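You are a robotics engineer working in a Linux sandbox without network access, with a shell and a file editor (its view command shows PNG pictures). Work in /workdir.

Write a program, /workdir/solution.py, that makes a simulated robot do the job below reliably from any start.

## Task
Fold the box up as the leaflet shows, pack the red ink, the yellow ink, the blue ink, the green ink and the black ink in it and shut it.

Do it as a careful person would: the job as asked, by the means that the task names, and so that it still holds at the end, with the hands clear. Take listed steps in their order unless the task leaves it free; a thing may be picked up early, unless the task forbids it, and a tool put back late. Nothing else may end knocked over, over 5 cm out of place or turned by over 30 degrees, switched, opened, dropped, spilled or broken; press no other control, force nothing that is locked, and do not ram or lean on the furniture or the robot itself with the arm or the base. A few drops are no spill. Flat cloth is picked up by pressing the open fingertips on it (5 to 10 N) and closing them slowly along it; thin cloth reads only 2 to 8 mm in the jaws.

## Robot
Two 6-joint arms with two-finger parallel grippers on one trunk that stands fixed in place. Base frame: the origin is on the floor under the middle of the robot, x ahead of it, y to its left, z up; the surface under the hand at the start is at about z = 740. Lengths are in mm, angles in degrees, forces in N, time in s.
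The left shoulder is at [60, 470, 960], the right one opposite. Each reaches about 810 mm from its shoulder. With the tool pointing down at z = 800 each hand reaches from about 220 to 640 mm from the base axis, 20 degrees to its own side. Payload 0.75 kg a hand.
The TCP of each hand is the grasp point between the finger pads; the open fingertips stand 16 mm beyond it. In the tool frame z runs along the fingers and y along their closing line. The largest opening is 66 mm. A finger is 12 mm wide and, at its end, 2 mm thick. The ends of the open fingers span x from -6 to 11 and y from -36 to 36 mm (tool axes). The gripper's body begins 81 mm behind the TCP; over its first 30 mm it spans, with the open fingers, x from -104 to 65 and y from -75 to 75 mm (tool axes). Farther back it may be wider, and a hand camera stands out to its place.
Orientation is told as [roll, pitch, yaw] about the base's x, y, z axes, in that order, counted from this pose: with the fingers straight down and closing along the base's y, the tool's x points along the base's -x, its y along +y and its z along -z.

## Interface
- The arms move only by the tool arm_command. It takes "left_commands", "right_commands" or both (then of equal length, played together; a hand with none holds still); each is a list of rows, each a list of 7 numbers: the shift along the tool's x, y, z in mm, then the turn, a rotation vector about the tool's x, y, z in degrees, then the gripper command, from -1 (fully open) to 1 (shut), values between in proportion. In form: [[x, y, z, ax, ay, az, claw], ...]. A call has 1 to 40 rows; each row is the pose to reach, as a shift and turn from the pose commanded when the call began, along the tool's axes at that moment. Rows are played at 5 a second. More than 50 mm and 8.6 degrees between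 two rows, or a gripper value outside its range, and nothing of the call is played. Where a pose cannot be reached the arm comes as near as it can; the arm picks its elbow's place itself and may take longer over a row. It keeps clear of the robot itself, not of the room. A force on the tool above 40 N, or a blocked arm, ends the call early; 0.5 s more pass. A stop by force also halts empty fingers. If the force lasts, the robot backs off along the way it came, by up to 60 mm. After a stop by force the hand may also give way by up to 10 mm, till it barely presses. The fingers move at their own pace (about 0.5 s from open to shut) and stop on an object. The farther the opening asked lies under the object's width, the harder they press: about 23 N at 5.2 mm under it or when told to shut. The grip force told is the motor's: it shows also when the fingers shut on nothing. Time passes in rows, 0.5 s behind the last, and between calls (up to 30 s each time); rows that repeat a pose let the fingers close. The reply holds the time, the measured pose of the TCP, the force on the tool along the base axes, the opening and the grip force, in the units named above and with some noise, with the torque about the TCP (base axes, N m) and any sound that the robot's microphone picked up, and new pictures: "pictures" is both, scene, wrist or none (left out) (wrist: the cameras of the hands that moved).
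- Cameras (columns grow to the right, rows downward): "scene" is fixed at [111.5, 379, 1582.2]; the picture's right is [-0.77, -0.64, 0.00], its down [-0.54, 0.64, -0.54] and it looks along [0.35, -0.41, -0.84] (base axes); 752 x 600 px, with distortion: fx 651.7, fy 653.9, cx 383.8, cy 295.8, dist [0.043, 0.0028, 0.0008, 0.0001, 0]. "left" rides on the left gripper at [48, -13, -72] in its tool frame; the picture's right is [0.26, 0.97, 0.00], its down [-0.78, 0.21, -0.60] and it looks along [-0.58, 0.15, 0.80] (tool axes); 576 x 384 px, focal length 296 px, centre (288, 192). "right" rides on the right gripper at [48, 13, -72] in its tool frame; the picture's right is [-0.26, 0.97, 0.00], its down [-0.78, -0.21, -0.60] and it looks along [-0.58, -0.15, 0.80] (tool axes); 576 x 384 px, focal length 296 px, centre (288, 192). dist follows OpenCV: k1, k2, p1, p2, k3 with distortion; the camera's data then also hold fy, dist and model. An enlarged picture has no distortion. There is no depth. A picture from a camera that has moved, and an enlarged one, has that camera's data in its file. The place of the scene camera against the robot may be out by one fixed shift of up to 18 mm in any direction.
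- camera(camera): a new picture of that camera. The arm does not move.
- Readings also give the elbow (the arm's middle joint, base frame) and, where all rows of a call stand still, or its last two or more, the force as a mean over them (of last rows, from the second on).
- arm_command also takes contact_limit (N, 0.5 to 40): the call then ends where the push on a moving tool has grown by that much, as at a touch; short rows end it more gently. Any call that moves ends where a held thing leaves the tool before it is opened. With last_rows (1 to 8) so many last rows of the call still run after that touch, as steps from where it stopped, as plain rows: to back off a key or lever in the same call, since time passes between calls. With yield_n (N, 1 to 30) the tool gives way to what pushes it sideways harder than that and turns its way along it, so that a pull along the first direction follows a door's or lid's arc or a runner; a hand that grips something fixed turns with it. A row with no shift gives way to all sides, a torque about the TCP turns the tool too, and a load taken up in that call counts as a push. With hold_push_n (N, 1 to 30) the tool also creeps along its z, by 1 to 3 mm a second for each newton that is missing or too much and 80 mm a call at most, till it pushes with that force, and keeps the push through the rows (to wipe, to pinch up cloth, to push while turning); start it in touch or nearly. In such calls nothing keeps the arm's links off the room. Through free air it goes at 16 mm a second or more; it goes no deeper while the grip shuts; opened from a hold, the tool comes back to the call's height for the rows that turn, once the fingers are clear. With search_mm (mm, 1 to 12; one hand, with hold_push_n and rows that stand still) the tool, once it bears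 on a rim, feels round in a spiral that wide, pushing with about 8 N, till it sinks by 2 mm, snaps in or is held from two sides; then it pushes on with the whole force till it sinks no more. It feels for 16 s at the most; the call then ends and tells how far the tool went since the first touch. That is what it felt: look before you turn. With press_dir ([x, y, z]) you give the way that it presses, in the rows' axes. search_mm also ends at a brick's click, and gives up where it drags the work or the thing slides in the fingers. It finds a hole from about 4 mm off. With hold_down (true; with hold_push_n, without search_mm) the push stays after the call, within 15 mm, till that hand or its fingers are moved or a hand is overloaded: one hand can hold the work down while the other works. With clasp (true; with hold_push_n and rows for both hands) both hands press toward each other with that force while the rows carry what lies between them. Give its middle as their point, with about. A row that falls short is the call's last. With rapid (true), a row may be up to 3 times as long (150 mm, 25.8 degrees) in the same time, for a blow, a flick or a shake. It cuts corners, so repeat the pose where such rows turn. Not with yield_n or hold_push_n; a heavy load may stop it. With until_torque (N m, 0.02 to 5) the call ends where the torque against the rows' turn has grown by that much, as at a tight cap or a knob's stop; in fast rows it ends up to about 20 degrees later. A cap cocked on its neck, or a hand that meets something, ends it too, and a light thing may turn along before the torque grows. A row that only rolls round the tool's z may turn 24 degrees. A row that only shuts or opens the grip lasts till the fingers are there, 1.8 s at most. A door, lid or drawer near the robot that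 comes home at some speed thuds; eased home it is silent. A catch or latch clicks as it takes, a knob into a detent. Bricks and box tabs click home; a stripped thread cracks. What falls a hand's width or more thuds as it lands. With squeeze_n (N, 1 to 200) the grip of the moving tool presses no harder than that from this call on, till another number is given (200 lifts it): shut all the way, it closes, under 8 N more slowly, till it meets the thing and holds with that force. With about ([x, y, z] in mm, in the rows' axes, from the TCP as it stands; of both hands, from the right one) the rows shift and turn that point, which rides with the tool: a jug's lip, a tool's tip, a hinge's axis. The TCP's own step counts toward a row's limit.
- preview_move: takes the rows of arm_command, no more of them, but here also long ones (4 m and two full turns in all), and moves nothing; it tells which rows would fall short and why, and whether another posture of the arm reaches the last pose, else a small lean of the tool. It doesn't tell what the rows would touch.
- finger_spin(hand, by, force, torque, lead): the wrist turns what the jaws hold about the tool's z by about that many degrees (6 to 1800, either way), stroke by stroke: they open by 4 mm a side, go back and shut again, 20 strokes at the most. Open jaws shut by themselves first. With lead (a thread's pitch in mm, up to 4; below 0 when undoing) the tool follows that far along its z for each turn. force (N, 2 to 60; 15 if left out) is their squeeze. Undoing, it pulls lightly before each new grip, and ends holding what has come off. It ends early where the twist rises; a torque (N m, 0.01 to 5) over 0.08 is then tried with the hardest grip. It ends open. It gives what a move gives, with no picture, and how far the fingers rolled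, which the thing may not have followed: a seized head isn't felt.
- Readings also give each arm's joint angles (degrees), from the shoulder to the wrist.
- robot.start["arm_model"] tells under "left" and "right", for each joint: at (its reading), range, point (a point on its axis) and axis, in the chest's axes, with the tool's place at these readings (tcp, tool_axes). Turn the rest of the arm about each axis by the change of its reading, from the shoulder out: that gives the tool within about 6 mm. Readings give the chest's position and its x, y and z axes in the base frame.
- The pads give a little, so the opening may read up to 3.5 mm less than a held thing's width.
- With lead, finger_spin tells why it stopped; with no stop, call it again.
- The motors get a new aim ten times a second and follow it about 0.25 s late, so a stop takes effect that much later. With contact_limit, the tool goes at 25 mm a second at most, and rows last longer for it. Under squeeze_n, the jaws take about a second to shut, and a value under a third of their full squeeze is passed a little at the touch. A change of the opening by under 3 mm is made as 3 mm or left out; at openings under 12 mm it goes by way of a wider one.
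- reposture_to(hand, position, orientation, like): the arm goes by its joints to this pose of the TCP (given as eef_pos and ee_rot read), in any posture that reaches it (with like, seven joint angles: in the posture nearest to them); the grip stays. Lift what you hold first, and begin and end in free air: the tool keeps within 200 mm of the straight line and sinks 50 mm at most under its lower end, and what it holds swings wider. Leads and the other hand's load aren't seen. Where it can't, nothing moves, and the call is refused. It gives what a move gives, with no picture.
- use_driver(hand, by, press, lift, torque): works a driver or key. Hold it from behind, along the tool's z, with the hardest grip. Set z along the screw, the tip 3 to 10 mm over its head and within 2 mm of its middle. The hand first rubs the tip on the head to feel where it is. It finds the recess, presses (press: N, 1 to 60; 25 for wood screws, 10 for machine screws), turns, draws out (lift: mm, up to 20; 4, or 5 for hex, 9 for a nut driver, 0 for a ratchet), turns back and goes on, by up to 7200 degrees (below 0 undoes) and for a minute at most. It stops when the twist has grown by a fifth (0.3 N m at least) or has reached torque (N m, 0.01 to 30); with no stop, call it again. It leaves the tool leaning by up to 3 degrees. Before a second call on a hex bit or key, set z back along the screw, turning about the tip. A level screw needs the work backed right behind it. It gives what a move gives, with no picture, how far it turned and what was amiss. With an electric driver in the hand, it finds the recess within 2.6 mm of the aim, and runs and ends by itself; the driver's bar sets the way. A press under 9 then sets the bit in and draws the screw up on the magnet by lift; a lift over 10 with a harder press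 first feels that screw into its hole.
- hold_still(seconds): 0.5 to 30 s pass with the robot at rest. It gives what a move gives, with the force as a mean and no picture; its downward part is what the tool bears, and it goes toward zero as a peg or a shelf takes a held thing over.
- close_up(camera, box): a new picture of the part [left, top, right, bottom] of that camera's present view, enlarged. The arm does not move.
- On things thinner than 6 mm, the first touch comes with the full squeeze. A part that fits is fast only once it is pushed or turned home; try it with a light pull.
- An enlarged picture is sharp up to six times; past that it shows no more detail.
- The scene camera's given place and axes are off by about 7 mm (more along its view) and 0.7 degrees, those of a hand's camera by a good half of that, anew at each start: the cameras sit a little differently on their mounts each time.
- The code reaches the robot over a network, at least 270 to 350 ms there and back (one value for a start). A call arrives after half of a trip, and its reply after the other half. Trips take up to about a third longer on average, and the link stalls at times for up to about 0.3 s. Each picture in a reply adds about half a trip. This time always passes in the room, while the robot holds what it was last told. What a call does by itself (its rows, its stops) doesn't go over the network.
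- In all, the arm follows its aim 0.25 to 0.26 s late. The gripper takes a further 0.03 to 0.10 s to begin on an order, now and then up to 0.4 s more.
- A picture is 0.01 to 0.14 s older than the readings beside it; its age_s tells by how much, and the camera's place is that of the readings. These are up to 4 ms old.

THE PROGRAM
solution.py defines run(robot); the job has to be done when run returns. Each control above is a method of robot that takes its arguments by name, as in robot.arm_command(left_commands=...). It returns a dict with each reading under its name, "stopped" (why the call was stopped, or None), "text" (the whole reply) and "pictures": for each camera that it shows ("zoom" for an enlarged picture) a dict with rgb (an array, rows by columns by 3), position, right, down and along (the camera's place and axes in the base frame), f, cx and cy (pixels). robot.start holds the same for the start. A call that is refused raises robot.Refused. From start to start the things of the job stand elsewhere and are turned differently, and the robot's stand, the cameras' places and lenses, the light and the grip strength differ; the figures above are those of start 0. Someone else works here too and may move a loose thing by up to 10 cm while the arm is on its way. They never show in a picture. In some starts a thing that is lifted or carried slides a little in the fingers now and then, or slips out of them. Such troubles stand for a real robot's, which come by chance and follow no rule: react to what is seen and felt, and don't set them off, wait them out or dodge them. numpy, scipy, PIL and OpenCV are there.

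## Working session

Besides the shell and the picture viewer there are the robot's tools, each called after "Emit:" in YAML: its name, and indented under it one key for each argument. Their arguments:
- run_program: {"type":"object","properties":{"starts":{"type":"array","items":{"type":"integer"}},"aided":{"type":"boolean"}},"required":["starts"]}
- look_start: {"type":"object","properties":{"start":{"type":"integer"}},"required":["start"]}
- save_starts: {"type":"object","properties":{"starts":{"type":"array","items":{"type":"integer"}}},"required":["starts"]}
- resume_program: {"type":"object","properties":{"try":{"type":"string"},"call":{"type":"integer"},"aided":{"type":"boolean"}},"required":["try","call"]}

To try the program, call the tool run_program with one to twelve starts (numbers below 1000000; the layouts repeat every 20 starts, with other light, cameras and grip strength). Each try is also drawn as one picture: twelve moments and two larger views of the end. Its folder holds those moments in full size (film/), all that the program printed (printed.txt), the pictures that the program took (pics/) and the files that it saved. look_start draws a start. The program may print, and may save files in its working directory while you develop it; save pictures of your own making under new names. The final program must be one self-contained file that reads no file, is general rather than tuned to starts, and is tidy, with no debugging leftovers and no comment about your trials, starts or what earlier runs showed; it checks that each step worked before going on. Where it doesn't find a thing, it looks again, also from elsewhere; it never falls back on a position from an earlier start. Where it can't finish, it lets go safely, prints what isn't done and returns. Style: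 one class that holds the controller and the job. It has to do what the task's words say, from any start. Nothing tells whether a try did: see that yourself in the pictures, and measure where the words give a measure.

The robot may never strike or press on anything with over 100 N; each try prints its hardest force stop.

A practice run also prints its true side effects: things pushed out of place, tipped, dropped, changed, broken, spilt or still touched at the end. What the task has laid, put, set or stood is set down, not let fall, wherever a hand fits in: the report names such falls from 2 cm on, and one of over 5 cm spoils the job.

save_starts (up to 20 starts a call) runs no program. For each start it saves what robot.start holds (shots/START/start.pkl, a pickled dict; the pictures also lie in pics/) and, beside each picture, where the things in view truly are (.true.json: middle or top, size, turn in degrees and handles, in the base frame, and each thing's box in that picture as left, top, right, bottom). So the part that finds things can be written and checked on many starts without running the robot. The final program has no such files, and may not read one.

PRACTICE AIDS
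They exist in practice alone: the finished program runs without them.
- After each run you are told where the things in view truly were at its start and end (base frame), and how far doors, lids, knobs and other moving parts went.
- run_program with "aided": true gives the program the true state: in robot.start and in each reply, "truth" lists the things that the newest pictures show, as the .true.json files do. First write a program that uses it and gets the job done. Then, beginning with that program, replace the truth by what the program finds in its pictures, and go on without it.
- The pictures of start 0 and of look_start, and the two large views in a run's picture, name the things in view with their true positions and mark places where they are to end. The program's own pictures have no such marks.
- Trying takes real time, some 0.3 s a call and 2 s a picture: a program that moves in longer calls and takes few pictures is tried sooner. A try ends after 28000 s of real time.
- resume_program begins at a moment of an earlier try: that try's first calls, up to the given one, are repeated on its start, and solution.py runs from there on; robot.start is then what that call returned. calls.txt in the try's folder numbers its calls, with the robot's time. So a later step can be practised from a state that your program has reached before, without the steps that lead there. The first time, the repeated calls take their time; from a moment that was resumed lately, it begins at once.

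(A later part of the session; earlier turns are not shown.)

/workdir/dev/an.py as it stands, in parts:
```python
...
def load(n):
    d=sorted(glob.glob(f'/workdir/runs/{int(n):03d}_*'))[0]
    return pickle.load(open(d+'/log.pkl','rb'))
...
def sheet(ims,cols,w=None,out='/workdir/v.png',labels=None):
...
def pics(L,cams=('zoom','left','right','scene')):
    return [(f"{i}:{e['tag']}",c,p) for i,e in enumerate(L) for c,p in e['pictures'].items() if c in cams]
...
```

```bash
cd /workdir/dev; cat parts/65_lid.py parts/70_pack.py parts/75_shut.py harness.py build.py
```

```text
    # ---------------------------------------------------------------- the lid

    def carry_box(self, goal, tilt=0.0):
        """The waypoint at which the left hand, pinching the front wall, has the box at this pose, tipped forward by `tilt`."""
        return Waypoint(goal @ hinge([0, -73, 0], 0, tilt) @ self.wall_grip)

    def on_panel(self, name, angles, point, along, opening=None, force=(0.0, 0.0, 0.0)):
        """A waypoint with the fingers on either face of a panel, for the creases' angles."""
        panel = panel_poses({**self.angles, **angles})[name]
        return self.at(panel @ aim([*point, CARD / 2], [*along, 0], UP), opening, force)

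    def raise_lid(self):
        """Tips the tray so that the lid leaves the table, and sweeps the lid up from below."""
        def hook(angle, radius=200.0):
            c, s = np.cos(np.radians(angle)), np.sin(np.radians(angle))
            return self.at(shift(0, 71.5 + radius * c, radius * s) @ facing(270, np.interp(angle, [15, 100], [38, 72]), 0), 0.0)

        self.travel("right", self.box @ shift(0, 325, 40) @ facing(270, 38, 0), 0.0)
        self.move("left", self.carry_box(self.box, 19), step=6)
        self.move("right", self.at(shift(0, 310, 14) @ facing(270, 38, 0)), hook(4, 190), hook(12, 195), step=12)
        self.trace("right", "under")
        self.play({"left": self.plan("left", [self.carry_box(self.box)], 6), "right": self.plan("right", [hook(a) for a in (16, 20, 25)], 8)})
        self.trace("right", "25")
        self.move("right", *[hook(a) for a in np.linspace(32, 100, 11)])
        self.trace("right", "100")
        self.wait(SETTING_TIME)
        self.move("right", *[hook(a) for a in np.linspace(92, 45, 7)], hook(42, 260))
        self.trace("right", "away")

    def fold_wing(self, side, top=156.0):
        """Pinches a wing of the raised lid and turns it about its crease."""
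        name = ("near" if side > 0 else "far") + " wing"

        def point(angle, opening, depth=19.0):
            lean = np.radians(30.0 * angle / top)
            way = np.array([-side * np.sin(lean), -np.cos(lean)])
            wall = self.angles["back wall"] + (side < 0) * np.interp(angle, [85, top], [0, 18])
            return self.on_panel(name, {name: angle, "back wall": wall}, [side * 110, 220] + (depth - 19.0) * way, way, opening)

        self.swing("right", point(0, 44, -45).pose, 44)
        self.find_box()
        self.move("right", point(0, 44, -20), point(0, 44), step=14)
        self.grip("right", 0, 4)
        self.trace("right", "gripped")
        self.move("right", *[point(a, 0) for a in np.linspace(10, 90, 9)])
        self.trace("right", "90")
        self.move("right", *[point(a, 0) for a in np.linspace(100, top, 6)])
        self.trace("right", "top")
        self.wait(SETTING_TIME + 5)
        self.move("right", *[point(a, 0) for a in np.linspace(top - 10, 90, 5)])
        self.move("right", point(90, 20), point(90, 20), point(90, 20, -80), step=16)
        self.trace("right", "away")

    def fold_flap(self, top=125.0):
        """Pinches the flap and turns it about its crease while the lid sinks back."""
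        back = self.angles["back wall"]

        def point(angle, opening, depth=20.0, wall=None):
            wall = np.interp(angle, [0, top], [back, 18.0]) if wall is None else wall
            return self.on_panel("flap", {"flap": angle, "back wall": wall}, [0, 294 - depth], [0, -1], opening)

        self.swing("right", point(0, 44, -45).pose, 44)
        self.find_box()
        self.move("right", point(0, 44, -20), point(0, 44), step=14)
        self.grip("right", 0, 4)
        self.trace("right", "gripped")
        self.move("right", *[point(a, 0) for a in np.linspace(10, 70, 7)])
        self.trace("right", "70")
        self.move("right", *[point(a, 0) for a in np.linspace(80, top, 6)])
        self.trace("right", "top")
        self.wait(SETTING_TIME + 5)
        self.move("right", *[point(a, 0, wall=w) for a, w in np.linspace((top - 10, 22), (72, 45), 5)])
        self.move("right", point(72, 24, wall=45), point(72, 24, wall=45), point(72, 24, -40, 45), step=16)
        self.trace("right", "away")

    # ---------------------------------------------------------------- the inks

    def obstacles(self, skip=None):
        """A search tree over the box's standing panels, the pots, the leaflet and the robot's stand."""
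        parts = [block((170, -500, 800), (182, 400, 835), 14)]
        for name, panel in panel_poses(self.angles).items():
            outline = PANELS[name][3]
            grid = block([*outline.min(0), CARD / 2], [*outline.max(0), CARD / 2], 4)
            points = apply(panel, grid[[cv2.pointPolygonTest(outline.astype(np.float32), (x, y), False) >= 0 for x, y, _ in grid]])
            parts.append(apply(self.box, points[points[:, 2] > 6]))
        ring = np.array([heading(a, 0) * r + z * UP for a in range(0, 360, 12) for r, z in ((21, 10), (21, 21), (12, 21))])
        parts += [spot + ring for colour, spot in self.inks.items() if colour != skip]
        return cKDTree(np.vstack(parts))

    def at_ease(self, hand, target):
        """Whether the arm reaches a pose with room to spare and with its wrist well bent."""
        try:
            q = self.posture(hand, target)
        except OutOfReach:
            return False
        return q[2] > 38.0 and q[4] > 16.0 and np.all(q > JOINT_LOW + 5) and np.all(q < JOINT_HIGH - 5)

    def pot_grips(self, hand, spot, tree, opening):
        """For each lean of the hand, the roomiest pose that holds a pot standing on `spot`, and its room."""
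        shape, grips = hand_shape(opening), {}
        outward = np.degrees(np.arctan2(*(spot - self.shoulder[hand])[1::-1]))
        for lean in (0, 10, 20, 30, 40):
            for swivel in range(-90, 91, 10):
                grip = shift(*spot + 7 * UP) @ facing(outward + swivel, 90 - lean)
                if self.at_ease(hand, grip) and self.at_ease(hand, shift(z=65) @ grip):
                    room = min(tree.query(apply(grip, shape), distance_upper_bound=12)[0].min(), 10.0) - 0.02 * abs(swivel) - 0.06 * lean
                    if room > grips.get(lean, (-9,))[0]:
                        grips[lean] = room, grip
        return grips

    def plan_carry(self, colour, goal, hands=HANDS):
        """The hand and the two poses with the most room for taking a pot to a goal."""
        tree, options = self.obstacles(colour), []
        for hand in hands:
            take, put = self.pot_grips(hand, self.inks[colour], tree, FULL_OPEN - 6), self.pot_grips(hand, goal, tree, 50.0)
            options += [(min(take[lean][0], put[lean][0]), hand, take[lean][1], put[lean][1]) for lean in take if lean in put]
        if not options:
            raise OutOfReach(f"no hand reaches both the {colour} ink and its place")
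        return max(options, key=lambda option: option[0])

    def carry(self, colour, goal):
        room, hand, take, put = self.plan_carry(colour, goal)
        print(colour, hand, round(room, 1), take[:3, 2], put[:3, 2], put[:3, 1])
        self.travel(hand, shift(z=60) @ take, FULL_OPEN, 80)
        self.find_inks(hand)
        take[:2, 3] = self.inks[colour][:2]
        self.move(hand, shift(z=30) @ take, take, step=10)
        self.grip(hand, 0, 5)
        self.trace(hand, "took")
        over = lambda m, z: pose(m[:3, :3], [*m[:2, 3], take[2, 3] + z])
        self.move(hand, over(take, 34), over(blend(take, put, 0.3), 62), over(put, 62), step=16)
        self.move(hand, over(put, 20), put, step=9)
        self.trace(hand, "put")
        self.grip(hand, 50, 3)
        self.move(hand, over(put, 30), over(put, 75), step=14)
        self.inks[colour] = goal

    # ---------------------------------------------------------------- shutting

    def behind_lid(self, wall, lid, radius, dip, opening, gap=0.0, push=0.0):
        """A waypoint with the right hand's upper fingertip on the lid's outside, for the creases' angles."""
        panel = panel_poses({"back wall": wall, "lid": lid})["lid"]
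        tip = apply(panel, [0, 119.5 + radius, -gap - 1.0])
        return self.at(shift(*tip) @ facing(270, dip, 90) @ shift(y=-opening / 2), opening, push * panel[:3, 2])

    def on_flap(self, wall, lid, flap, gap=0.0, push=0.0):
        """A waypoint with the left hand's fingertips on the flap's outside."""
        panel = panel_poses({"back wall": wall, "lid": lid, "flap": flap})["flap"]
        return self.at(shift(*apply(panel, [0, 277.0, -gap - 2.0])) @ facing(90, 36, 0), 50.0, (0, push, 0))

    def shut(self):
        backing = lambda y, z: self.at(shift(0, y, z) @ facing(90, 36, 0), 50.0)
        self.travel("left", backing(-95, 50).pose, 50.0)
        wall = self.angles["back wall"]
        self.travel("right", self.behind_lid(wall, 0, 170, 22, 36, 16).pose, 36)
        self.find_box()
        self.move("left", backing(-88, 38), backing(-76.5, 38), step=8)
        self.move("right", self.behind_lid(wall, 0, 118, 22, 36, 10), self.behind_lid(wall + 6, 0, 118, 22, 36), step=12)
        self.trace("right", "under")
        self.move("right", *[self.behind_lid(*w) for w in np.linspace((wall + 12, 0, 116, 22, 36), (88, 8, 75, 35, 60), 8)], step=16)
        self.trace("right", "up")
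        for lid in (25, 40, 52, 66):
            self.move("right", self.behind_lid(88, lid, np.interp(lid, [8, 66], [75, 48]), np.interp(lid, [8, 66], [35, 47]), 64, 0, 3), step=8)
            self.trace("right", f"lid {lid}")
        self.find_box()
        self.ck("ajar")
        if getattr(self, "dry", 0): self.angles.update({"back wall": 87, "lid": 66})
        wall, lid, flap = [self.angles[name] for name in ("back wall", "lid", "flap")]
        self.move("left", backing(-100, 50), backing(-105, 90), self.on_flap(wall, lid, flap, 16), self.on_flap(wall, lid, flap, 2), step=14)
        self.trace("left", "at flap")
        for l, f in ((lid + 2, 90), (lid + 5, 108), (80, 104)):
            self.play({"left": self.plan("left", [self.on_flap(wall, l, f, 0, 5)], 4),
                       "right": self.plan("right", [self.behind_lid(88, 66 + l - lid, 48, 47, 64, 0, 3)], 4)})
            self.trace("left", f"tuck {l:.0f} {f}")
        self.move("left", backing(-100, 85), step=10)
        self.trace("left", "off")
        self.move("right", self.behind_lid(88, 90, 48, 47, 64, 0, 10), step=4)
        self.trace("right", "down")
        self.wait(5)
        self.trace("right", "held")
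        self.move("right", self.behind_lid(88, 90, 48, 47, 64, 15), self.rise("right", 140))
        self.find_box()
        self.trace("right", "free")


import pickle, traceback, time, os
np.set_printoptions(precision=1, suppress=True, linewidth=200)
class Spy:
    def __init__(s, robot, n0=0):
        s._r = robot; s.start = robot.start; s.Refused = robot.Refused; s.n = n0; s.log = []; s.truth = {}; s.tag = ''; s.job = None
        s.note('start', {}, robot.start)
    def note(s, name, kw, r):
        for t in r.get('truth', []) or []: s.truth[t['name']] = dict(t, n=s.n)
        e = {k: v for k, v in r.items() if k != 'text'}; e.setdefault('pictures', {})
        extra = [l for l in r['text'].split('\n') if not l.startswith(('time_s', 'left_', 'right_', 'chest', 'left joints', 'right joints')) and 'times; it has' not in l and not l.startswith('stops so far')]
        if extra and name not in ('start', 'camera', 'close_up'): print('   !', s.n, s.tag, extra)
        e.update(tag=s.tag, call=name, n=s.n, extra=extra)
        j = s.job
        if j is not None: e.update(force=dict(j.force), angles=dict(getattr(j, 'angles', {})), opening=dict(j.opening), command=dict(j.command), goal={h: j.goal[h].copy() for h in HANDS}, lead={h: j.lead[h].copy() for h in HANDS}, box=None if j.box is None else j.box.copy())
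        s.log.append(e)
    def __getattr__(s, name):
        f = getattr(s._r, name)
        def call(**kw):
            r = f(**kw); s.n += 1; s.note(name, kw, r); return r
        return call
class Dev(InkBoxPacker):
    def ck(s, name):
        d = {k: v for k, v in s.__dict__.items() if k != 'robot'}
        pickle.dump((s.robot.n, d, s.robot.truth), open(f'ck_{name}.pkl', 'wb')); print('CK', name, s.robot.n, 't', s.reading['time_s'])
    def tag(s, t): s.robot.tag = t
    def true_box(s):
        b = s.robot.truth['box']; return pose(turn(2, b['yaw']), [*b['centre'][:2], 740])
    def ang(s, brief=False):
        if brief:
            short = lambda n: ''.join(w[0] for w in n.split()[1:]) if n != 'box lid' else 'lid'
            last = s.robot.__dict__.setdefault('shown', {}); out = []
            for n, t in sorted(s.robot.truth.items()):
                if 'now' in t and abs(t['now'] - last.get(n, 0)) >= 1.5: out.append(f"{short(n)}={t['now']:.0f}"); last[n] = t['now']
            return ' '.join(out)
        short = lambda n: ''.join(w[0] for w in n.split()[1:]) if n != 'box lid' else 'lid'
        return ' '.join(f"{short(n)}={t['now']:.0f}" + ('' if t['n'] == s.robot.n else '?') for n, t in sorted(s.robot.truth.items()) if 'now' in t and abs(t['now']) >= 0.5)
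    def show(s, hand, note=''):
        W, G = inverse(s.box) @ s.where(hand), inverse(s.box) @ s.target(hand)
        print(s.robot.n, s.robot.tag, note, hand[0], 'at', W[:3, 3], 'err', W[:3, 3] - G[:3, 3], 'F', s.box[:3, :3].T @ s.reading[hand + '_force'], 'op', s.reading[hand + '_opening'])
    def snap(s, note='', c=(0, 0, 20), r=190):
        s.robot.tag = note or s.robot.tag
        s.scene_view(apply(s.box, np.array(c) + r * np.array([[1, 0, 0], [-1, 0, 0], [0, 1, 0], [0, -1, 0], [.7, .7, 0], [-.7, .7, 0], [.7, -.7, 0], [-.7, -.7, 0]])))
        b = s.robot.truth.get('box')
        print(s.robot.n, note, '|', s.ang(), '|', b and (b['centre'], b['yaw'], b['tilt']))
def run(robot):
    if RESUME:
        n, d, truth = pickle.loads(RESUME)
        spy = Spy(robot, n); job = Dev.__new__(Dev); job.__dict__.update(d); job.robot = spy; job.__dict__.setdefault('force', {h: np.zeros(3) for h in HANDS}); job.__dict__.setdefault('angles', {}); spy.truth = dict(truth, **spy.truth)
    else:
        spy = Spy(robot); job = Dev(spy)
    spy.job = job
    try: experiment(job)
    except Exception: print(traceback.format_exc()[-1500:])
    finally:
        pickle.dump(spy.log, open('log.pkl', 'wb')); job.ck('end')
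def _find_box(s, *a, **k):
    if getattr(s, 'dry', False): return
    s.wait(0.5)
    for h in HANDS: s.robot.camera(camera=h)
    s.scene_view(apply(s.box, [[x, y, z] for x in (-150, 150) for y in (-180, 260) for z in (0, 60)] + [[x, 100, 230] for x in (-130, 130)] * (s.angles.get('back wall', 0) > 10)))
    s.box = s.fix @ s.true_box(); s.angles.update({NAMES[k]: t['now'] for k, t in s.robot.truth.items() if k in NAMES})
def _trace(s, hand, note, frame=np.eye(4), attitude=np.eye(4)):
    if getattr(s, 'dry', False): return
    B = s.fix @ s.true_box(); W = inverse(frame) @ inverse(B) @ s.where(hand) @ inverse(attitude); d = inverse(s.box) @ B
    print(s.robot.n, note, W[:3, 3].round().astype(int), 'F', ((B @ frame)[:3, :3].T @ s.reading[hand + '_force']).round().astype(int), s.ang(True), 'd(%.0f %.0f %.0f)' % (d[0, 3], d[1, 3], yaw_of(d)),
          'op%.0f/%.0f' % (s.reading[hand + '_opening'], s.reading[hand + '_finger_force']) if 1 < s.opening[hand] < 65 else '')
Dev.trace = _trace
if not hasattr(InkBoxPacker, 'find_box'): Dev.find_box = _find_box
NAMES = {'box front wall': 'front wall', 'box wall top': 'wall top', 'box inner wall': 'inner wall', 'box back wall': 'back wall', 'box lid': 'lid', 'box lid flap': 'flap'}
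for a, b in (('right', 'near'), ('left', 'far')):
    NAMES.update({f'box {a} side': f'{b} side', f'box {a} front ear': f'{b} front ear', f'box {a} back ear': f'{b} back ear', f'box {a} lid wing': f'{b} wing'})
def B(x, y, yaw=180): return pose(turn(2, yaw), [x, y, 740])
def _find_inks(s, hand=None):
    if not getattr(s, 'dry', False):
        s.wait(0.5)
        if hand: s.robot.camera(camera=hand)
        s.scene_view(); s.box = s.fix @ s.true_box()
    if hand and getattr(s, 'dry', False): return
    s.inks = {n.split()[0]: apply(s.fix, [*t['centre'][:2], t['foot_top_z'][0]]) for n, t in s.robot.truth.items() if n.endswith(' ink')}
if not hasattr(InkBoxPacker, 'find_inks'): Dev.find_inks = _find_inks
import sys,glob,pickle,os
os.chdir('/workdir/dev')
core=''.join(open(f).read() for f in sorted(glob.glob('parts/*.py')))
open('core.py','w').write(core)
if len(sys.argv)>1 and sys.argv[1]=='final':
    open('../solution.py','w').write(core+open('tail.py').read())
elif len(sys.argv)>1:
    res=None
    if len(sys.argv)>2:
        d=sorted(glob.glob(f'/workdir/runs/{int(sys.argv[2]):03d}_*'))[0]
        if sys.argv[3].isdigit():
            sys.path.insert(0,'.'); import core as C
            n,D,T=pickle.load(open(f'{d}/ck_end.pkl','rb')); L=pickle.load(open(d+'/log.pkl','rb')); n=int(sys.argv[3]); T={}
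            for e in L:
                if e['n']<=n:
                    for t in e.get('truth') or []: T[t['name']]=dict(t,n=e['n'])
                    if 'left_eef_pos' in e: D['reading']={k:v for k,v in e.items() if k not in('pictures','truth')}
                    if 'goal' in e: D.update({k:e[k] for k in('goal','lead','box','opening','command','force','angles') if k in e}); last=e
            if 'command' not in last:
                j=C.InkBoxPacker.__new__(C.InkBoxPacker); j.__dict__.update(D)
                D['command']={h:j.links(h,j.goal[h]+j.lead[h]-j.give(h,j.goal[h])[0])[2] for h in C.HANDS}
            res=pickle.dumps((n,D,T))
        else: res=open(f'{d}/ck_{sys.argv[3]}.pkl','rb').read()
        print('resume',os.path.basename(d),'call',pickle.loads(res)[0])
    open('../solution.py','w').write(core+open('harness.py').read()+f'\nRESUME={res!r}\n'+open(sys.argv[1]).read())
```

```bash
cd /workdir/dev; for f in x1.py x9.py x8.py x7.py xlid.py xl.py an.py con.py geom.py top.py; do echo "#### $f"; cat $f; done; cat /workdir/pr; ls /workdir /workdir/runs
```

```text
#### x1.py
def calib(s):
    s.box = s.true_box(); s.lays = [s.box.copy()]; s.calibration_views = []
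    s.nominal_mount = dict(s.mount); s.camera_on_tips = {h: inverse(s.tool[h]) @ s.mount[h] for h in HANDS}
    s.park = {h: aim([330, sg * 430, 1000], heading(0, 90), [0, 1, 0]) for h, sg in (('left', 1), ('right', -1))}
    s.play({h: s.plan_swing(h, s.park[h]) for h in HANDS})
    for h, sg in (('left', -1), ('right', 1)):
        c = apply(s.box, [0, -40 if h == 'left' else 20, 0]); views = []
        az0 = np.degrees(np.arctan2(*(c - s.shoulder[h])[1::-1]))
        for az, dip, roll, dist in ((0, 70, 0, 230), (35, 55, 60, 170), (-40, 60, -70, 170), (0, 45, 100, 150), (20, 75, -100, 130), (-25, 50, 20, 120)):
            d = heading(az0 + sg * az, dip); M = aim(c, d, heading(az0 + sg * az + 90, 0)) @ pose(turn(2, sg * roll))
            M[:3, 3] = c - dist * unit(M[:3, :3] @ [-0.35, 0, 1])
            M[2, 3] = max(M[2, 3], 820)
            for k in range(20):
                try: s.tag('cal'); s.swing(h, M); break
                except OutOfReach: M[:3, 3] -= 15 * heading(az0, 0)
            v = s.prepare(s.hand_view(h)); views.append(v)
            t0 = time.time()
            cam, v['match'], q = s.fit_camera(v, s.lays[0], search=12 if len(views) == 1 else 6); v['lay'] = 0
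            E = inverse(v['pose']) @ cam
            if q > 0.5: s.calibration_views.append(v)
            rms, x = s.solve_calibration()
            print(h, k, 'q %.2f' % q, len(v['match'][0]), E[:3, 3], rotation_vector(E), 'rms %.2f' % rms, 'dt %.1f' % (time.time() - t0))
        s.tool[h] = shift(2.3, 0, FINGERTIP); s.mount[h] = s.nominal_mount[h]
        s.camera_on_tips[h] = s.fit_fingers(h, views); s.nominal_mount[h] = s.tool[h] @ s.camera_on_tips[h]
        rms, x = s.solve_calibration(); print(rms, x); print(s.tool[h][:3, 3])
        s.swing(h, s.park[h])
    s.box = s.lays[0]; print(s.box[:3, 3], yaw_of(s.box))
    for v in s.calibration_views:
        for k in ('rgb', 'red', 'warmth', 'dark'): v.pop(k)
def experiment(s):
    calib(s); s.ck('cal')
#### x9.py
def B(x, y, yaw=180): return pose(turn(2, yaw), [x, y, 740])
def experiment(s):
    s.fix = s.box @ inverse(s.true_box())
    for h in HANDS: s.anchor(h)
    s.tag('bring'); s.bring(360, -140); s.stand_by()
    s.tag('far'); s.hold('left', (15, -50), facing(100, 53, 90)); s.lean_on('left', (-7, 0, -22))
    s.scoop('right', 'far side', 30, 48.3, scooping((-1, 0), 15, 0, -1), 146, setting=30)
    s.move('right', s.rise('right', 120)); s.find_box(); s.ck('far')
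    s.tag('slide'); s.lean_on('left', (0, 0, -13)); s.slide(['left'], B(425, -140)); s.lean_on('left', (7, 0, -22))
    s.tag('near'); s.scoop('right', 'near side', 52, 48.3, scooping((1, 0), 12, 3, -1, 15), 148, setting=15)
    s.move('right', s.rise('right', 120)); s.find_box(); s.ck('sides')
    s.tag('hold'); s.stand_by(); s.let_go('left'); s.find_box(); s.hold('left', (-20, -158), facing(80, 50, -90))
    for side, end, st in ((1, 1, (22, -15, -1, 30)), (1, -1, (25, 10, -1, -30)), (-1, -1, (20, -15, -1, 30)), (-1, 1, (25, 0, 1, -30))):
        if (side, end) == (-1, -1):
            s.tag('bring'); s.stand_by(); s.let_go('left'); s.find_box(); s.bring(350, -220); s.hold('left', (45, -158), facing(80, 50, -90), 16)
        s.tag(f'ear{side}{end}'); s.fold_ear(side, end, st, 140); s.move('right', s.rise('right', 130)); s.find_box()
        if side * end < 0: s.tag(f'nudge{side}'); s.nudge_side(side)
    s.tag('bring2'); s.stand_by(); s.let_go('left'); s.find_box(); s.bring(345, -170)
    s.ck('ears')
#### x8.py
def experiment(s):
    hand, width = 'right', 48.3
    frame = s.crease_frame('near side', 52); attitude = scooping((1, 0), 12, 3, -1, 15)
    def point(x, z, push=0.0, lift=0.0):
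        return s.at(shift(*apply(frame, [x, 0, z])) @ attitude, FULL_OPEN, frame[:3, :3] @ [-push, 0, lift])
    def arc(radius, angle, inward=0.0, onward=0.0):
        c, n = np.cos(np.radians(angle)), np.sin(np.radians(angle))
        return point(radius * c, low + radius * n, inward * c + onward * n, onward * c - inward * n)
    def tr(n): s.trace(hand, n, frame, attitude); print('      L', s.reading['left_force'], s.robot.truth['box']['tilt'], s.robot.truth['box right side']['now'], s.robot.truth['box right side']['centre'])
    low = (inverse(s.box) @ s.where(hand) @ inverse(attitude))[2, 3]
    s.move('left', Waypoint(s.target('left'), None, (-8, 0, -22)))
    s.move(hand, point(width + 8, low, 2, -3), point(width - 1, low, 4, -3), point(width - 1, low, 13, -3), step=3); tr('in')
    for a in range(0, 37, 3):
        s.move(hand, arc(width - 1, a, 13, min(3, a * .3)), step=2); tr(str(a))
    s.move(hand, arc(width, 36), arc(width + 10, 30), step=9); tr('off')
#### x7.py
def experiment(s):
    s.tag('shut'); s.shut(); s.wait(10); s.snap('end', r=130); s.ck('shut')
#### xlid.py
def experiment(s):
    s.tag('free'); s.find_box()
    s.move("left", s.straddle(-53, 10, 30)); s.move("left", s.straddle(-67, 10, 2), s.straddle(-67, 10, 2), step=5)
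    s.move('right', s.target('right'), s.rise('right', 68), step=8); s.move('right', s.at(shift(-72, -20, 75) @ facing(308, 38, 90)), s.at(shift(-50, 70, 110) @ facing(290, 45, 90)))
    s.find_box(); s.wall_grip = inverse(s.box) @ s.target('left'); s.trace('left', 'grip')
    s.move('left', s.carry_box(B(385, -85)), step=8); s.find_box(); s.trace('left', 'moved'); s.wall_grip = inverse(s.box) @ s.target('left'); s.ck('front')
    s.tag('raise'); s.raise_lid(); s.find_box(); s.ck('raised')
    if getattr(s, 'dry', 0): s.angles['back wall'] = 55
    s.tag('near'); s.fold_wing(1); s.find_box()
    s.tag('far'); s.fold_wing(-1); s.find_box(); s.ck('wings')
    s.tag('flap'); s.fold_flap(); s.find_box(); s.ck('flap')
#### xl.py
def ph(s, tip, z, y, finger=0, opening=66):
    M = aim(tip, z, y); return s.box @ M @ shift(y=-finger * opening / 2)
def scoop(t, phi, psi, flip=1):
    t = unit(t); n = np.cos(np.radians(phi)) * t + np.sin(np.radians(phi)) * UP
    z = turn(n, psi) @ (np.sin(np.radians(phi)) * t - np.cos(np.radians(phi)) * UP)
    return z, n * flip
#### an.py
import sys,glob,pickle
sys.path.insert(0,'/workdir/dev')
from lib0 import *
def load(n):
    d=sorted(glob.glob(f'/workdir/runs/{int(n):03d}_*'))[0]
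    return pickle.load(open(d+'/log.pkl','rb'))
def proj(c,P):
    P=np.asarray(P,float); d=P-c['position']; z=d@c['along']; x=d@c['right']/z; y=d@c['down']/z
    if 'dist' in c:
        k1,k2,p1,p2,k3=c['dist']; r=x*x+y*y; f=1+k1*r+k2*r*r+k3*r**3
        x,y=x*f+2*p1*x*y+p2*(r+2*x*x),y*f+p1*(r+2*y*y)+2*p2*x*y
    return np.stack([c['cx']+c['f']*x,c['cy']+c.get('fy',c['f'])*y],-1)
def sheet(ims,cols,w=None,out='/workdir/v.png',labels=None):
    ims=[np.ascontiguousarray(i) for i in ims]
    if w: ims=[cv2.resize(i,(w,int(i.shape[0]*w/i.shape[1])),interpolation=cv2.INTER_AREA) for i in ims]
    H=max(i.shape[0] for i in ims); W=max(i.shape[1] for i in ims)
    S=np.zeros((H*((len(ims)+cols-1)//cols),W*cols,3),np.uint8)
    for k,i in enumerate(ims):
        i=i.copy()
        if labels: cv2.putText(i,str(labels[k]),(4,16),0,0.55,(255,0,255),2)
        S[k//cols*H:k//cols*H+i.shape[0],k%cols*W:k%cols*W+i.shape[1]]=i
    Image.fromarray(S).save(out)
def pics(L,cams=('zoom','left','right','scene')):
    return [(f"{i}:{e['tag']}",c,p) for i,e in enumerate(L) for c,p in e['pictures'].items() if c in cams]
if __name__=='__main__':
    L=load(sys.argv[1]); cams=sys.argv[2].split(',')
    P=pics(L,cams)
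    if len(sys.argv)>5: P=eval('P['+sys.argv[5]+']')
    sheet([p['rgb'] for _,_,p in P],int(sys.argv[3]),int(sys.argv[4]),labels=[t for t,_,_ in P])
#### con.py
import sys; sys.path.insert(0,'/workdir/dev')
from geom import *
import an, pickle, glob
NAMES={'box front wall':'front wall','box wall top':'wall top','box inner wall':'inner wall','box back wall':'back wall','box lid':'lid','box lid flap':'flap'}
for a,b in (('right','near'),('left','far')):
    NAMES.update({f'box {a} side':f'{b} side',f'box {a} front ear':f'{b} front ear',f'box {a} back ear':f'{b} back ear',f'box {a} lid wing':f'{b} wing'})
def state(run,n):
    d=sorted(glob.glob(f'/workdir/runs/{int(run):03d}_*'))[0]
    _,D,T0=pickle.load(open(d+'/ck_end.pkl','rb')); j=InkBoxPacker.__new__(InkBoxPacker); j.__dict__.update(D); T=dict(T0)
    for e in an.load(run):
        if e['n']<=n:
            for t in e.get('truth') or []: T[t['name']]=t
            if 'left_eef_pos' in e: j.reading=e
    B=j.fix@pose(turn(2,T['box']['yaw']),[*T['box']['centre'][:2],740])
    return j,B,{NAMES[k]:t['now'] for k,t in T.items() if k in NAMES}
def contacts(run,n,hand):
    j,B,A=state(run,n); P=panel_poses(A); o=j.reading[hand+'_opening']; M=inverse(B)@j.where(hand)
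    pts=[]
    for s in(-1,1):
        for b in np.arange(0,70,1.5):
            for x in np.linspace(-4.8-.353*b,4.8+.246*b,7): pts+=[(x,s*(o/2+.095*b),-b),(x,s*(o/2+2.7+.296*b),-b)]
    pts=np.array(pts); W=apply(M,pts)
    for name,(_,_,_,poly) in PANELS.items():
        L=apply(inverse(P[name]),W); d=np.array([-cv2.pointPolygonTest(poly.astype(np.float32),(float(a),float(b)),True) for a,b in L[:,:2]])
        dist=np.where(d>0,np.hypot(d,np.maximum(abs(L[:,2]-1.5)-1.5,0)),abs(L[:,2]-1.5)-1.5); i=dist.argmin()
        if dist[i]<5: print(n,name,'gap %.1f'%dist[i],'finger',pts[i].round(0),'box',W[i].round(0),'panel',L[i].round(0))
if __name__=='__main__':
    for n in sys.argv[3:]: contacts(sys.argv[1],int(n),sys.argv[2])
#### geom.py
import sys; sys.path.insert(0,'/workdir/dev')
from core import *
from scipy.spatial import cKDTree
def boxpts(x,y,z,st=9):
    g=[np.linspace(a,b,max(2,int(abs(b-a)/st)+1)) for a,b in (x,y,z)]
    P=np.stack(np.meshgrid(*g,indexing='ij'),-1); m=np.ones(P.shape[:3],bool); m[1:-1,1:-1,1:-1]=False
    return P[m]
def finger(o,s,b0=0):
    P=[]
    for b in np.r_[0,3,6,np.arange(10,76,6.5)]:
        if b<b0: continue
        for x in np.linspace(-4.8-.33*b,4.8+.36*min(b,68),2+int(b/12)):
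            P+=[(x,s*(o/2+.09*b),-b),(x,s*(o/2+2.7+.33*min(b,65)),-b)]
    return np.array(P)
_c={}
def body(h,o):
    k=(h,round(o))
    if k not in _c:
        cy=-14 if h=='left' else 14
        _c[k]=np.vstack([boxpts((-24,20),(-75,75),(-125,-97)),boxpts((-28,24),(-26,26),(-150,-125)),boxpts((-32,28),(-36,36),(-235,-150),14),
          boxpts((-107,-60),(-24,24),(-152,-108)),boxpts((-60,-24),(-15,15),(-140,-115)),boxpts((42,64),(cy-11,cy+11),(-108,-84)),boxpts((20,42),(cy-4,cy+4),(-112,-98))]+
          [boxpts((-22,20),(s*(o/2+3),s*(o/2+22)),(-97,-75)) for s in(-1,1)])
    return _c[k]
def cloud(h,o,b0=0): return np.vstack([body(h,o),finger(o,1,b0),finger(o,-1,b0)])
def forearm(j,h,q):
    e,w,_=j.links(h,q); return e+(w-e)*np.linspace(0,1,10)[:,None]
def env_clear(P,xl=565):
    plat=np.linalg.norm(np.maximum(np.c_[P[:,0]-182,P[:,2]-835,800-P[:,2]],0),axis=1)
    leaf=-(P[:,0]-xl)*np.cos(np.radians(25))+(P[:,2]-740)*np.sin(np.radians(25))
    return plat.min(),leaf.min()
class Mock:
    class Refused(Exception): pass
    def __init__(s,job,start): s.j=job; s.start=start; s.t=0; s.worst={}
    def reply(s):
        j=s.j; r=dict(stopped=None,text='',time_s=s.t,pictures={})
        for h in HANDS:
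            M=j.links(h,j.goal[h])[2]; r[h+'_eef_pos']=M[:3,3]; r[h+'_ee_rot']=Rotation.from_matrix(M[:3,:3]@np.diag([-1.,1,-1])).as_euler('xyz',degrees=True)
            q=j.goal[h]*JOINT_SIGN[h]; r[h+'_joint angles']=[q[0],q[1],0,*q[2:]]; r[h+'_force']=np.zeros(3); r[h+'_opening']=j.opening[h]; r[h+'_finger_force']=0
        return r
    def arm_command(s,**k):
        for key in ('left_commands','right_commands'):
            if key in k:
                R=[np.eye(4)]+[small_pose(np.array(r[:6])) for r in k[key]]
                for a,b in zip(R,R[1:]):
                    w=inverse(a)@b
                    if np.linalg.norm(w[:3,3])>50 or np.linalg.norm(rotation_vector(w))>8.6: print('ROW LIMIT',key,np.linalg.norm(w[:3,3]),np.linalg.norm(rotation_vector(w)))
        s.t+=.9+.2*len(k.get('left_commands',k.get('right_commands'))); return s.reply()
    def hold_still(s,seconds): s.t+=seconds+.4; return s.reply()
    def reposture_to(s,**k): s.t+=2; return s.reply()
def dry(xl):
    import pickle
    ns={'__name__':'sol'}; exec(open('/workdir/solution.py').read(),ns)
    Dev=ns['Dev']; n,d,truth=pickle.loads(ns['RESUME']); j=Dev.__new__(Dev); j.__dict__.update(d); j.__dict__.setdefault('force',{h:np.zeros(3) for h in HANDS}); j.__dict__.setdefault('angles',{})
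    m=Mock(j,dict(j.reading,pictures={},text='')); spy=ns['Spy'](m,n); spy.truth=truth; j.robot=spy; spy.job=j
    Dev.snap=lambda *a,**k: None; Dev.hand_view=lambda *a,**k: None; Dev.show=lambda *a,**k: None; Dev.ck=lambda *a,**k: None; j.dry=True
    play=Dev.play; worst={}; at={}
    def chk(s,plans,**k):
        n=max(map(len,plans.values())); prev=dict(s.goal)
        for i in range(n):
            C={};w={}
            for h in HANDS:
                q,o=plans[h][min(i,len(plans[h])-1)][:2] if h in plans else (s.goal[h],s.opening[h])
                M=s.hand_at(h,q); C[h]=apply(M,cloud(h,o)); F=forearm(s,h,q)
                if h in plans:
                    a=env_clear(C[h],xl); b=env_clear(F,xl)
                    w[h[0]+'plat']=min(a[0],b[0]-40); w[h[0]+'leaf']=min(a[1],b[1]-40); w[h[0]+'low']=apply(M,body(h,o))[:,2].min()-740
                    w[h[0]+'q5']=abs(q[4]); w[h[0]+'-dq']=-abs(q-prev[h]).max(); prev[h]=q
            w['hands']=cKDTree(C['left']).query(C['right'])[0].min()
            W=worst.setdefault(spy.tag,{})
            for k_,v in w.items():
                if v<W.get(k_,1e9): W[k_]=v; hh='left' if k_[0]=='l' else 'right' if k_[0]=='r' else list(plans)[0]; at[spy.tag,k_]=apply(inverse(s.box),s.hand_at(hh,prev[hh])[:3,3]).round().astype(int).tolist()
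        return play(s,plans,**k)
    Dev.play=chk
    ns['print']=lambda *a,**k: None
    try: ns['experiment'](j)
    except Exception:
        import traceback; print(spy.tag,traceback.format_exc()[-500:])
    for t,w in worst.items(): print(t,' '.join(f'{k}={v:.0f}'+(str(at[t,k]) if v<20 else '') for k,v in w.items() if (v<-12 if 'dq' in k else v<(20 if 'q5' in k else 45))))
    print('time',round(m.t))
if __name__=='__main__': dry(float(sys.argv[1]) if len(sys.argv)>1 else 585)
#### top.py
import pickle,json
from an import *
ims=[]
for n in range(20):
    st=pickle.load(open(f'/workdir/shots/{n}/start.pkl','rb')); c=st['pictures']['scene']
    c={k:(np.array(v) if isinstance(v,(list,tuple)) else v) for k,v in c.items()}
    X,Y=np.meshgrid(np.arange(740,140,-2.5),np.arange(420,-560,-2.5),indexing='ij')
    uv=proj(c,np.stack([X,Y,0*X+740],-1)).astype(np.float32)
    im=cv2.remap(c['rgb'],uv[...,0],uv[...,1],cv2.INTER_LINEAR)
    for y in (0,200): cv2.line(im,(int((420-y)/2.5),0),(int((420-y)/2.5),300),(255,255,255),1)
    for x in (200,400,600): cv2.line(im,(0,int((740-x)/2.5)),(400,int((740-x)/2.5)),(255,255,255),1)
    T={}
    for cam in('scene','left','right'):
        t=json.load(open(f'/workdir/shots/{n}/pics/000_{cam}.true.json'))
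        for o in (t if isinstance(t,list) else t.get('things',t.get('truth'))): T[o['name']]=o
    for k,o in T.items():
        if k.endswith(' ink'): cv2.circle(im,(int((420-o['centre'][1])/2.5),int((740-o['centre'][0])/2.5)),9,(255,0,255),1)
    ims.append(im)
sheet(ims,4,labels=range(20))
#!/bin/bash
d=$(ls -d /workdir/runs/$(printf %03d $1)_* | head -1); grep -v '^\.\.\.\.' $d/printed.txt | grep -v '^$' | cut -c1-${2:-260}
/workdir:
all.png
dev
geo.py
pics
pr
runs
shots
solution.py
start0
v.png
v2.png

/workdir/runs:
002_start0
003_start2
004_start10
005_start11
006_start11
007_start11
008_start11
009_start11
010_start10
010_start11
010_start3
010_start7
011_start11
012_start11
013_start11
014_start11
015_start11
016_start11
017_start11
018_start11
019_start11
020_start11
021_start11
022_start11
023_start11
024_start11
025_start11
026_start11
027_start11
028_start11
029_start11
030_start11
031_start11
032_start11
033_start11
034_start11
035_start11
036_start11
037_start11
038_start11
039_start11
040_start11
041_start11
042_start11
043_start11
044_start11
045_start11
046_start11
```

```bash
cd /workdir/dev; python -c "
from an import *
for r in range(25,47):
    try: L=load(r)
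    except Exception as e: print(r,e); continue
    P=pics(L)
    print(r,len(L),len(P),[ (e['n'],e['tag']) for e in L if 'zoom' in e['pictures']][:30], [p['rgb'].shape for _,c,p in P if c=='zoom'][:1])
"; cat lib0.py | head -40; ls ../runs/046_start11 ../runs/046_start11/pics | head -40
```

```text
25 43 10 [(213, ''), (223, 'F1'), (246, 'F2'), (255, 'F2')] [(599, 752, 3)]
26 24 6 [(246, 'F2'), (255, 'F2')] [(599, 752, 3)]
27 36 9 [(260, 'drag'), (270, 'F3'), (286, 'F3')] [(599, 752, 3)]
28 51 10 [(213, ''), (230, 'nudge'), (244, 'bring'), (254, 'F1')] [(599, 752, 3)]
29 84 21 [(55, 'bring'), (66, 'far'), (80, 'far'), (90, 'near'), (104, 'near'), (110, 'hold'), (119, 'ear11')] [(599, 752, 3)]
30 19 7 [(104, ''), (110, 'hold'), (119, 'ear11')] [(599, 752, 3)]
31 129 40 [(104, ''), (110, 'hold'), (119, 'ear11'), (129, 'ear11'), (135, 'ear1-1'), (145, 'ear1-1'), (157, 'bring'), (171, 'bring'), (180, 'ear-1-1'), (190, 'ear-1-1'), (196, 'ear-11'), (206, 'ear-11'), (218, 'bring2'), (232, 'bring2')] [(599, 752, 3)]
32 48 10 [(232, ''), (242, 'F1'), (262, 'F3'), (279, 'F3')] [(599, 752, 3)]
33 23 6 [(262, 'F3'), (278, 'F3')] [(599, 752, 3)]
34 18 3 [(262, 'F3')] [(599, 752, 3)]
35 26 9 [(273, 'F3'), (287, 'F3'), (292, 'F3')] [(599, 752, 3)]
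36 19 3 [(306, 'F3')] [(599, 752, 3)]
37 4 0 [] []
38 16 3 [(303, 'F3')] [(599, 752, 3)]
39 18 4 [(303, ''), (319, 'seat')] [(599, 752, 3)]
40 22 3 [(262, 'pre')] [(599, 752, 3)]
41 9 3 [(279, 'free')] [(599, 752, 3)]
42 11 0 [] []
43 51 19 [(288, 'free'), (293, 'free'), (298, 'tilted'), (307, 'tilted'), (312, 'near'), (323, 'near'), (328, 'far')] [(599, 752, 3)]
44 54 22 [(307, ''), (312, ''), (317, 'near'), (328, 'near'), (333, 'far'), (344, 'far'), (349, 'flap'), (360, 'flap')] [(599, 752, 3)]
45 76 20 [(360, ''), (369, 'down'), (432, 'pack')] [(599, 752, 3)]
46 34 11 [(443, 'shut'), (454, 'shut'), (466, 'shut'), (468, 'end')] [(599, 752, 3)]
import pickle
import numpy as np
import cv2
from PIL import Image
from scipy.spatial.transform import Rotation as Rot, Slerp
np.set_printoptions(precision=1, suppress=True, linewidth=200)
R0 = np.diag([-1.0, 1.0, -1.0])
def rpy(a): return Rot.from_euler('xyz', a, degrees=True).as_matrix() @ R0
def T(R, p):
    M = np.eye(4); M[:3, :3] = R; M[:3, 3] = p; return M
def rz(a): return Rot.from_euler('z', a, degrees=True).as_matrix()
def unit(v):
    v = np.asarray(v, float); return v / np.linalg.norm(v)
def frame(z, y):
    z = unit(z); y = np.asarray(y, float); y = unit(y - z * (y @ z)); return np.column_stack([np.cross(y, z), y, z])
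def ang(Ra, Rb): return np.degrees(Rot.from_matrix(Ra.T @ Rb).magnitude())
def lerp(A, B, s):
    rv = Rot.from_matrix(A[:3, :3].T @ B[:3, :3]).as_rotvec()
    return T(A[:3, :3] @ Rot.from_rotvec(rv * s).as_matrix(), A[:3, 3] + s * (B[:3, 3] - A[:3, 3]))
class Bot:
    def __init__(s, robot):
        s.robot = robot; s.r = robot.start; s.log = []
        s.cmd = {h: s.read(h) for h in ('left', 'right')}
        s.grip = {h: 1 - 2 * s.r[h + '_opening'] / 66 if s.r[h + '_opening'] > 3 else 1.0 for h in ('left', 'right')}
        s.truth = {}
        s.note(s.r)
    def note(s, r, tag=''):
        s.r = r
        for t in r.get('truth', []) or []: s.truth[t['name']] = t
        s.log.append(dict({k: v for k, v in r.items() if k != 'pictures'}, tag=tag, cmd={h: m.copy() for h, m in s.cmd.items()}, pictures=r.get('pictures', {})))
        return r
    def dump(s): pickle.dump(s.log, open('log.pkl', 'wb'))
    def read(s, h): return T(rpy(s.r[h + '_ee_rot']), s.r[h + '_eef_pos'])
    def box(s):
        b = s.truth['box']; c = np.array(b['centre']); c[2] = 740
        return T(rz(b['yaw']), c)
    def path(s, h, goals, step=40, turn=7):
        out = []; A = s.cmd[h]; g = s.grip[h]
        for G in goals:
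            if isinstance(G, tuple): G, g = G
../runs/046_start11:
calls.txt
ck_ajar.pkl
ck_end.pkl
ck_shut.pkl
film
film.png
log.pkl
pics
printed.txt
solution.py

../runs/046_start11/pics:
498_scene.json
498_scene.png
504_left.json
504_left.png
505_right.json
505_right.png
506_zoom.json
506_zoom.png
515_left.json
515_left.png
516_right.json
516_right.png
517_zoom.json
517_zoom.png
527_left.json
527_left.png
528_right.json
528_right.png
529_zoom.json
529_zoom.png
532_zoom.json
532_zoom.png
```

```bash
cd /workdir/dev; python -c "
from an import *
import pickle
ims=[pickle.load(open(f'/workdir/shots/{n}/start.pkl','rb'))['pictures']['scene']['rgb'] for n in range(20)]
sheet(ims,5,380,labels=range(20))
"
```

```text
(no output)
```

View /workdir/v.png

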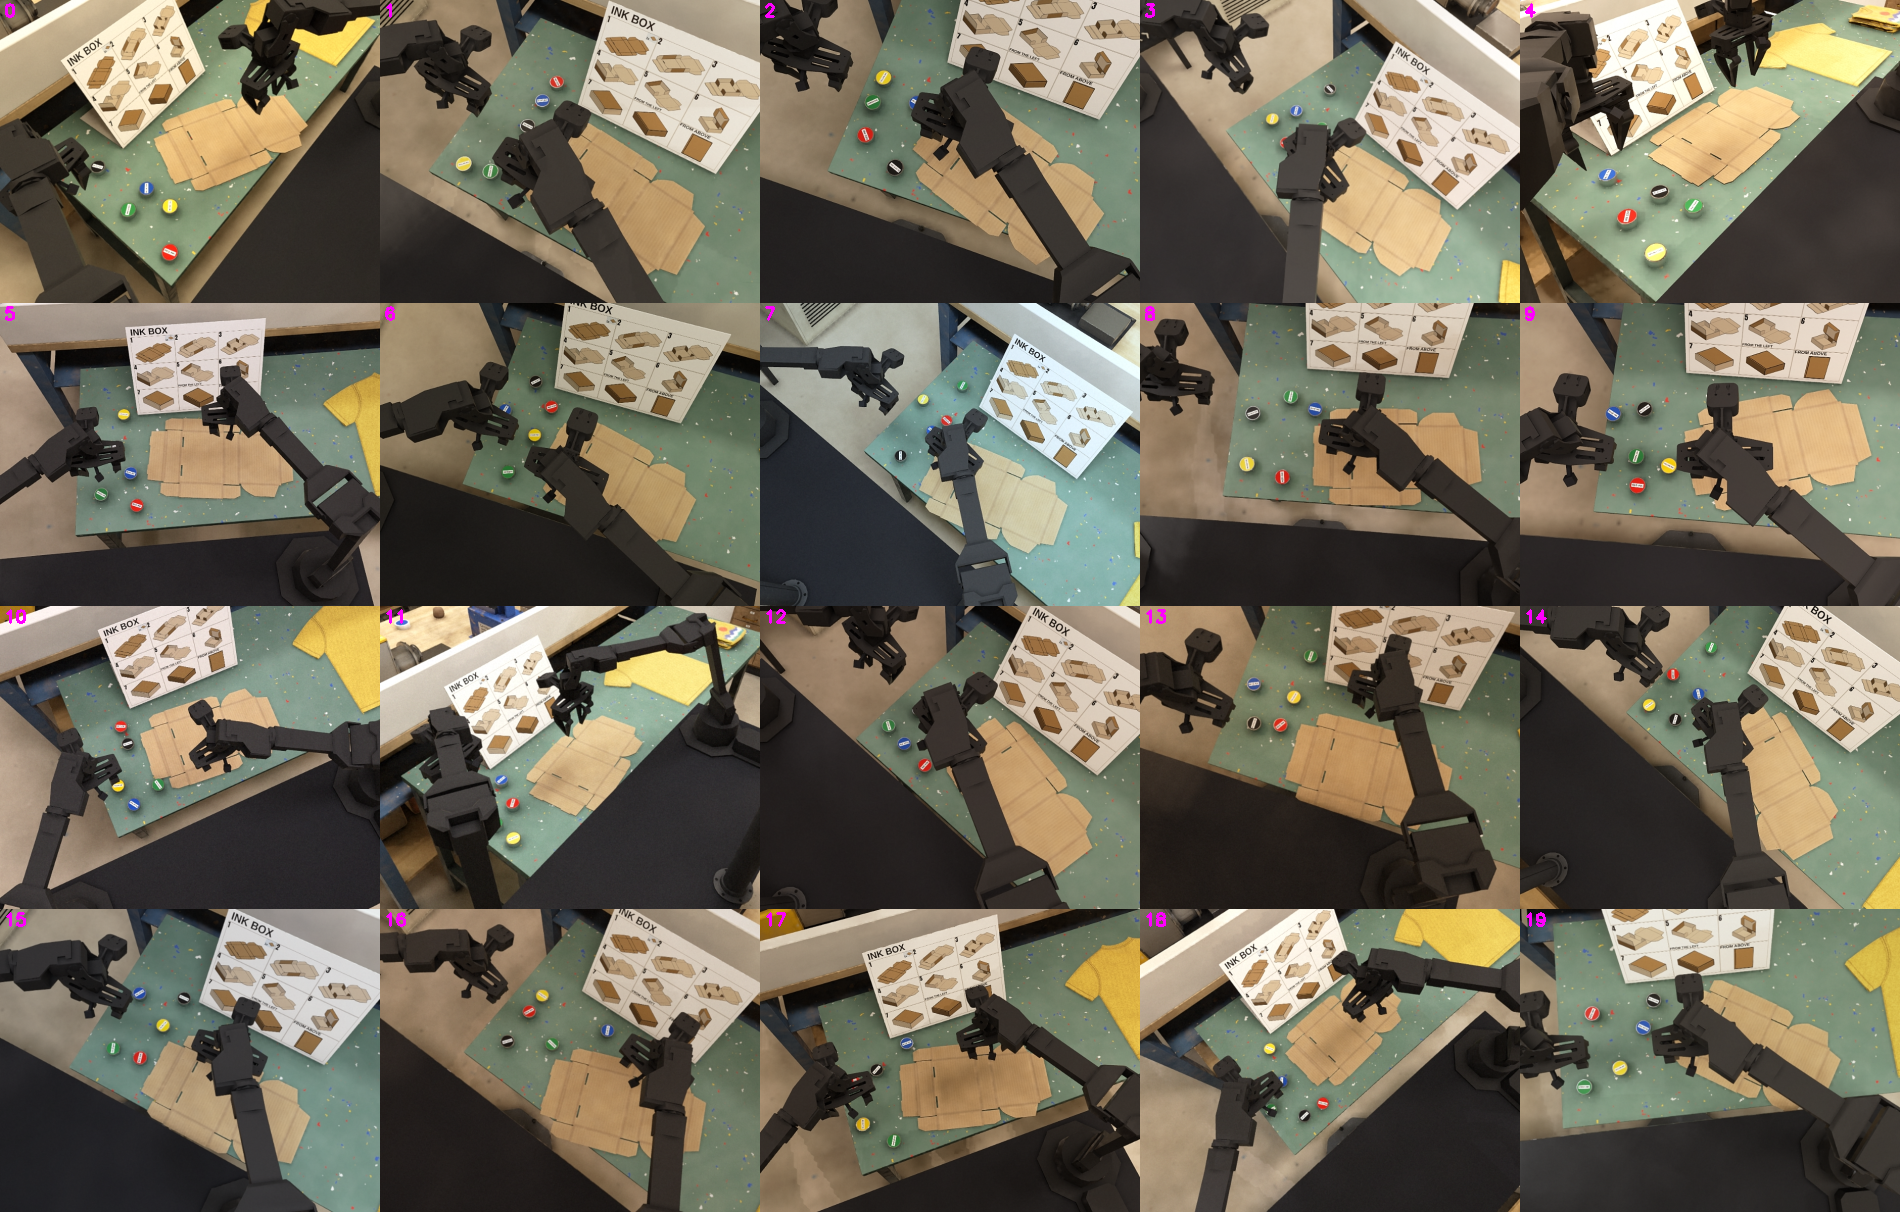

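```bash
cd /workdir/dev; python -c "
from an import *
ims=[];lab=[]
for r,ns in ((29,(66,)),(31,(135,180)),(32,(242,)),(43,(293,)),(44,(333,)),(46,(443,454))):
    L=load(r)
    for n in ns:
        for e in L:
            if n-2<=e['n']<=n:
                for c,p in e['pictures'].items(): ims.append(p['rgb'] if c!='zoom' else p['rgb'][50:550]); lab.append(f'{r}:{e[\"n\"]} {c}')
sheet(ims,6,330,labels=lab)
"
```

```text
(no output)
```

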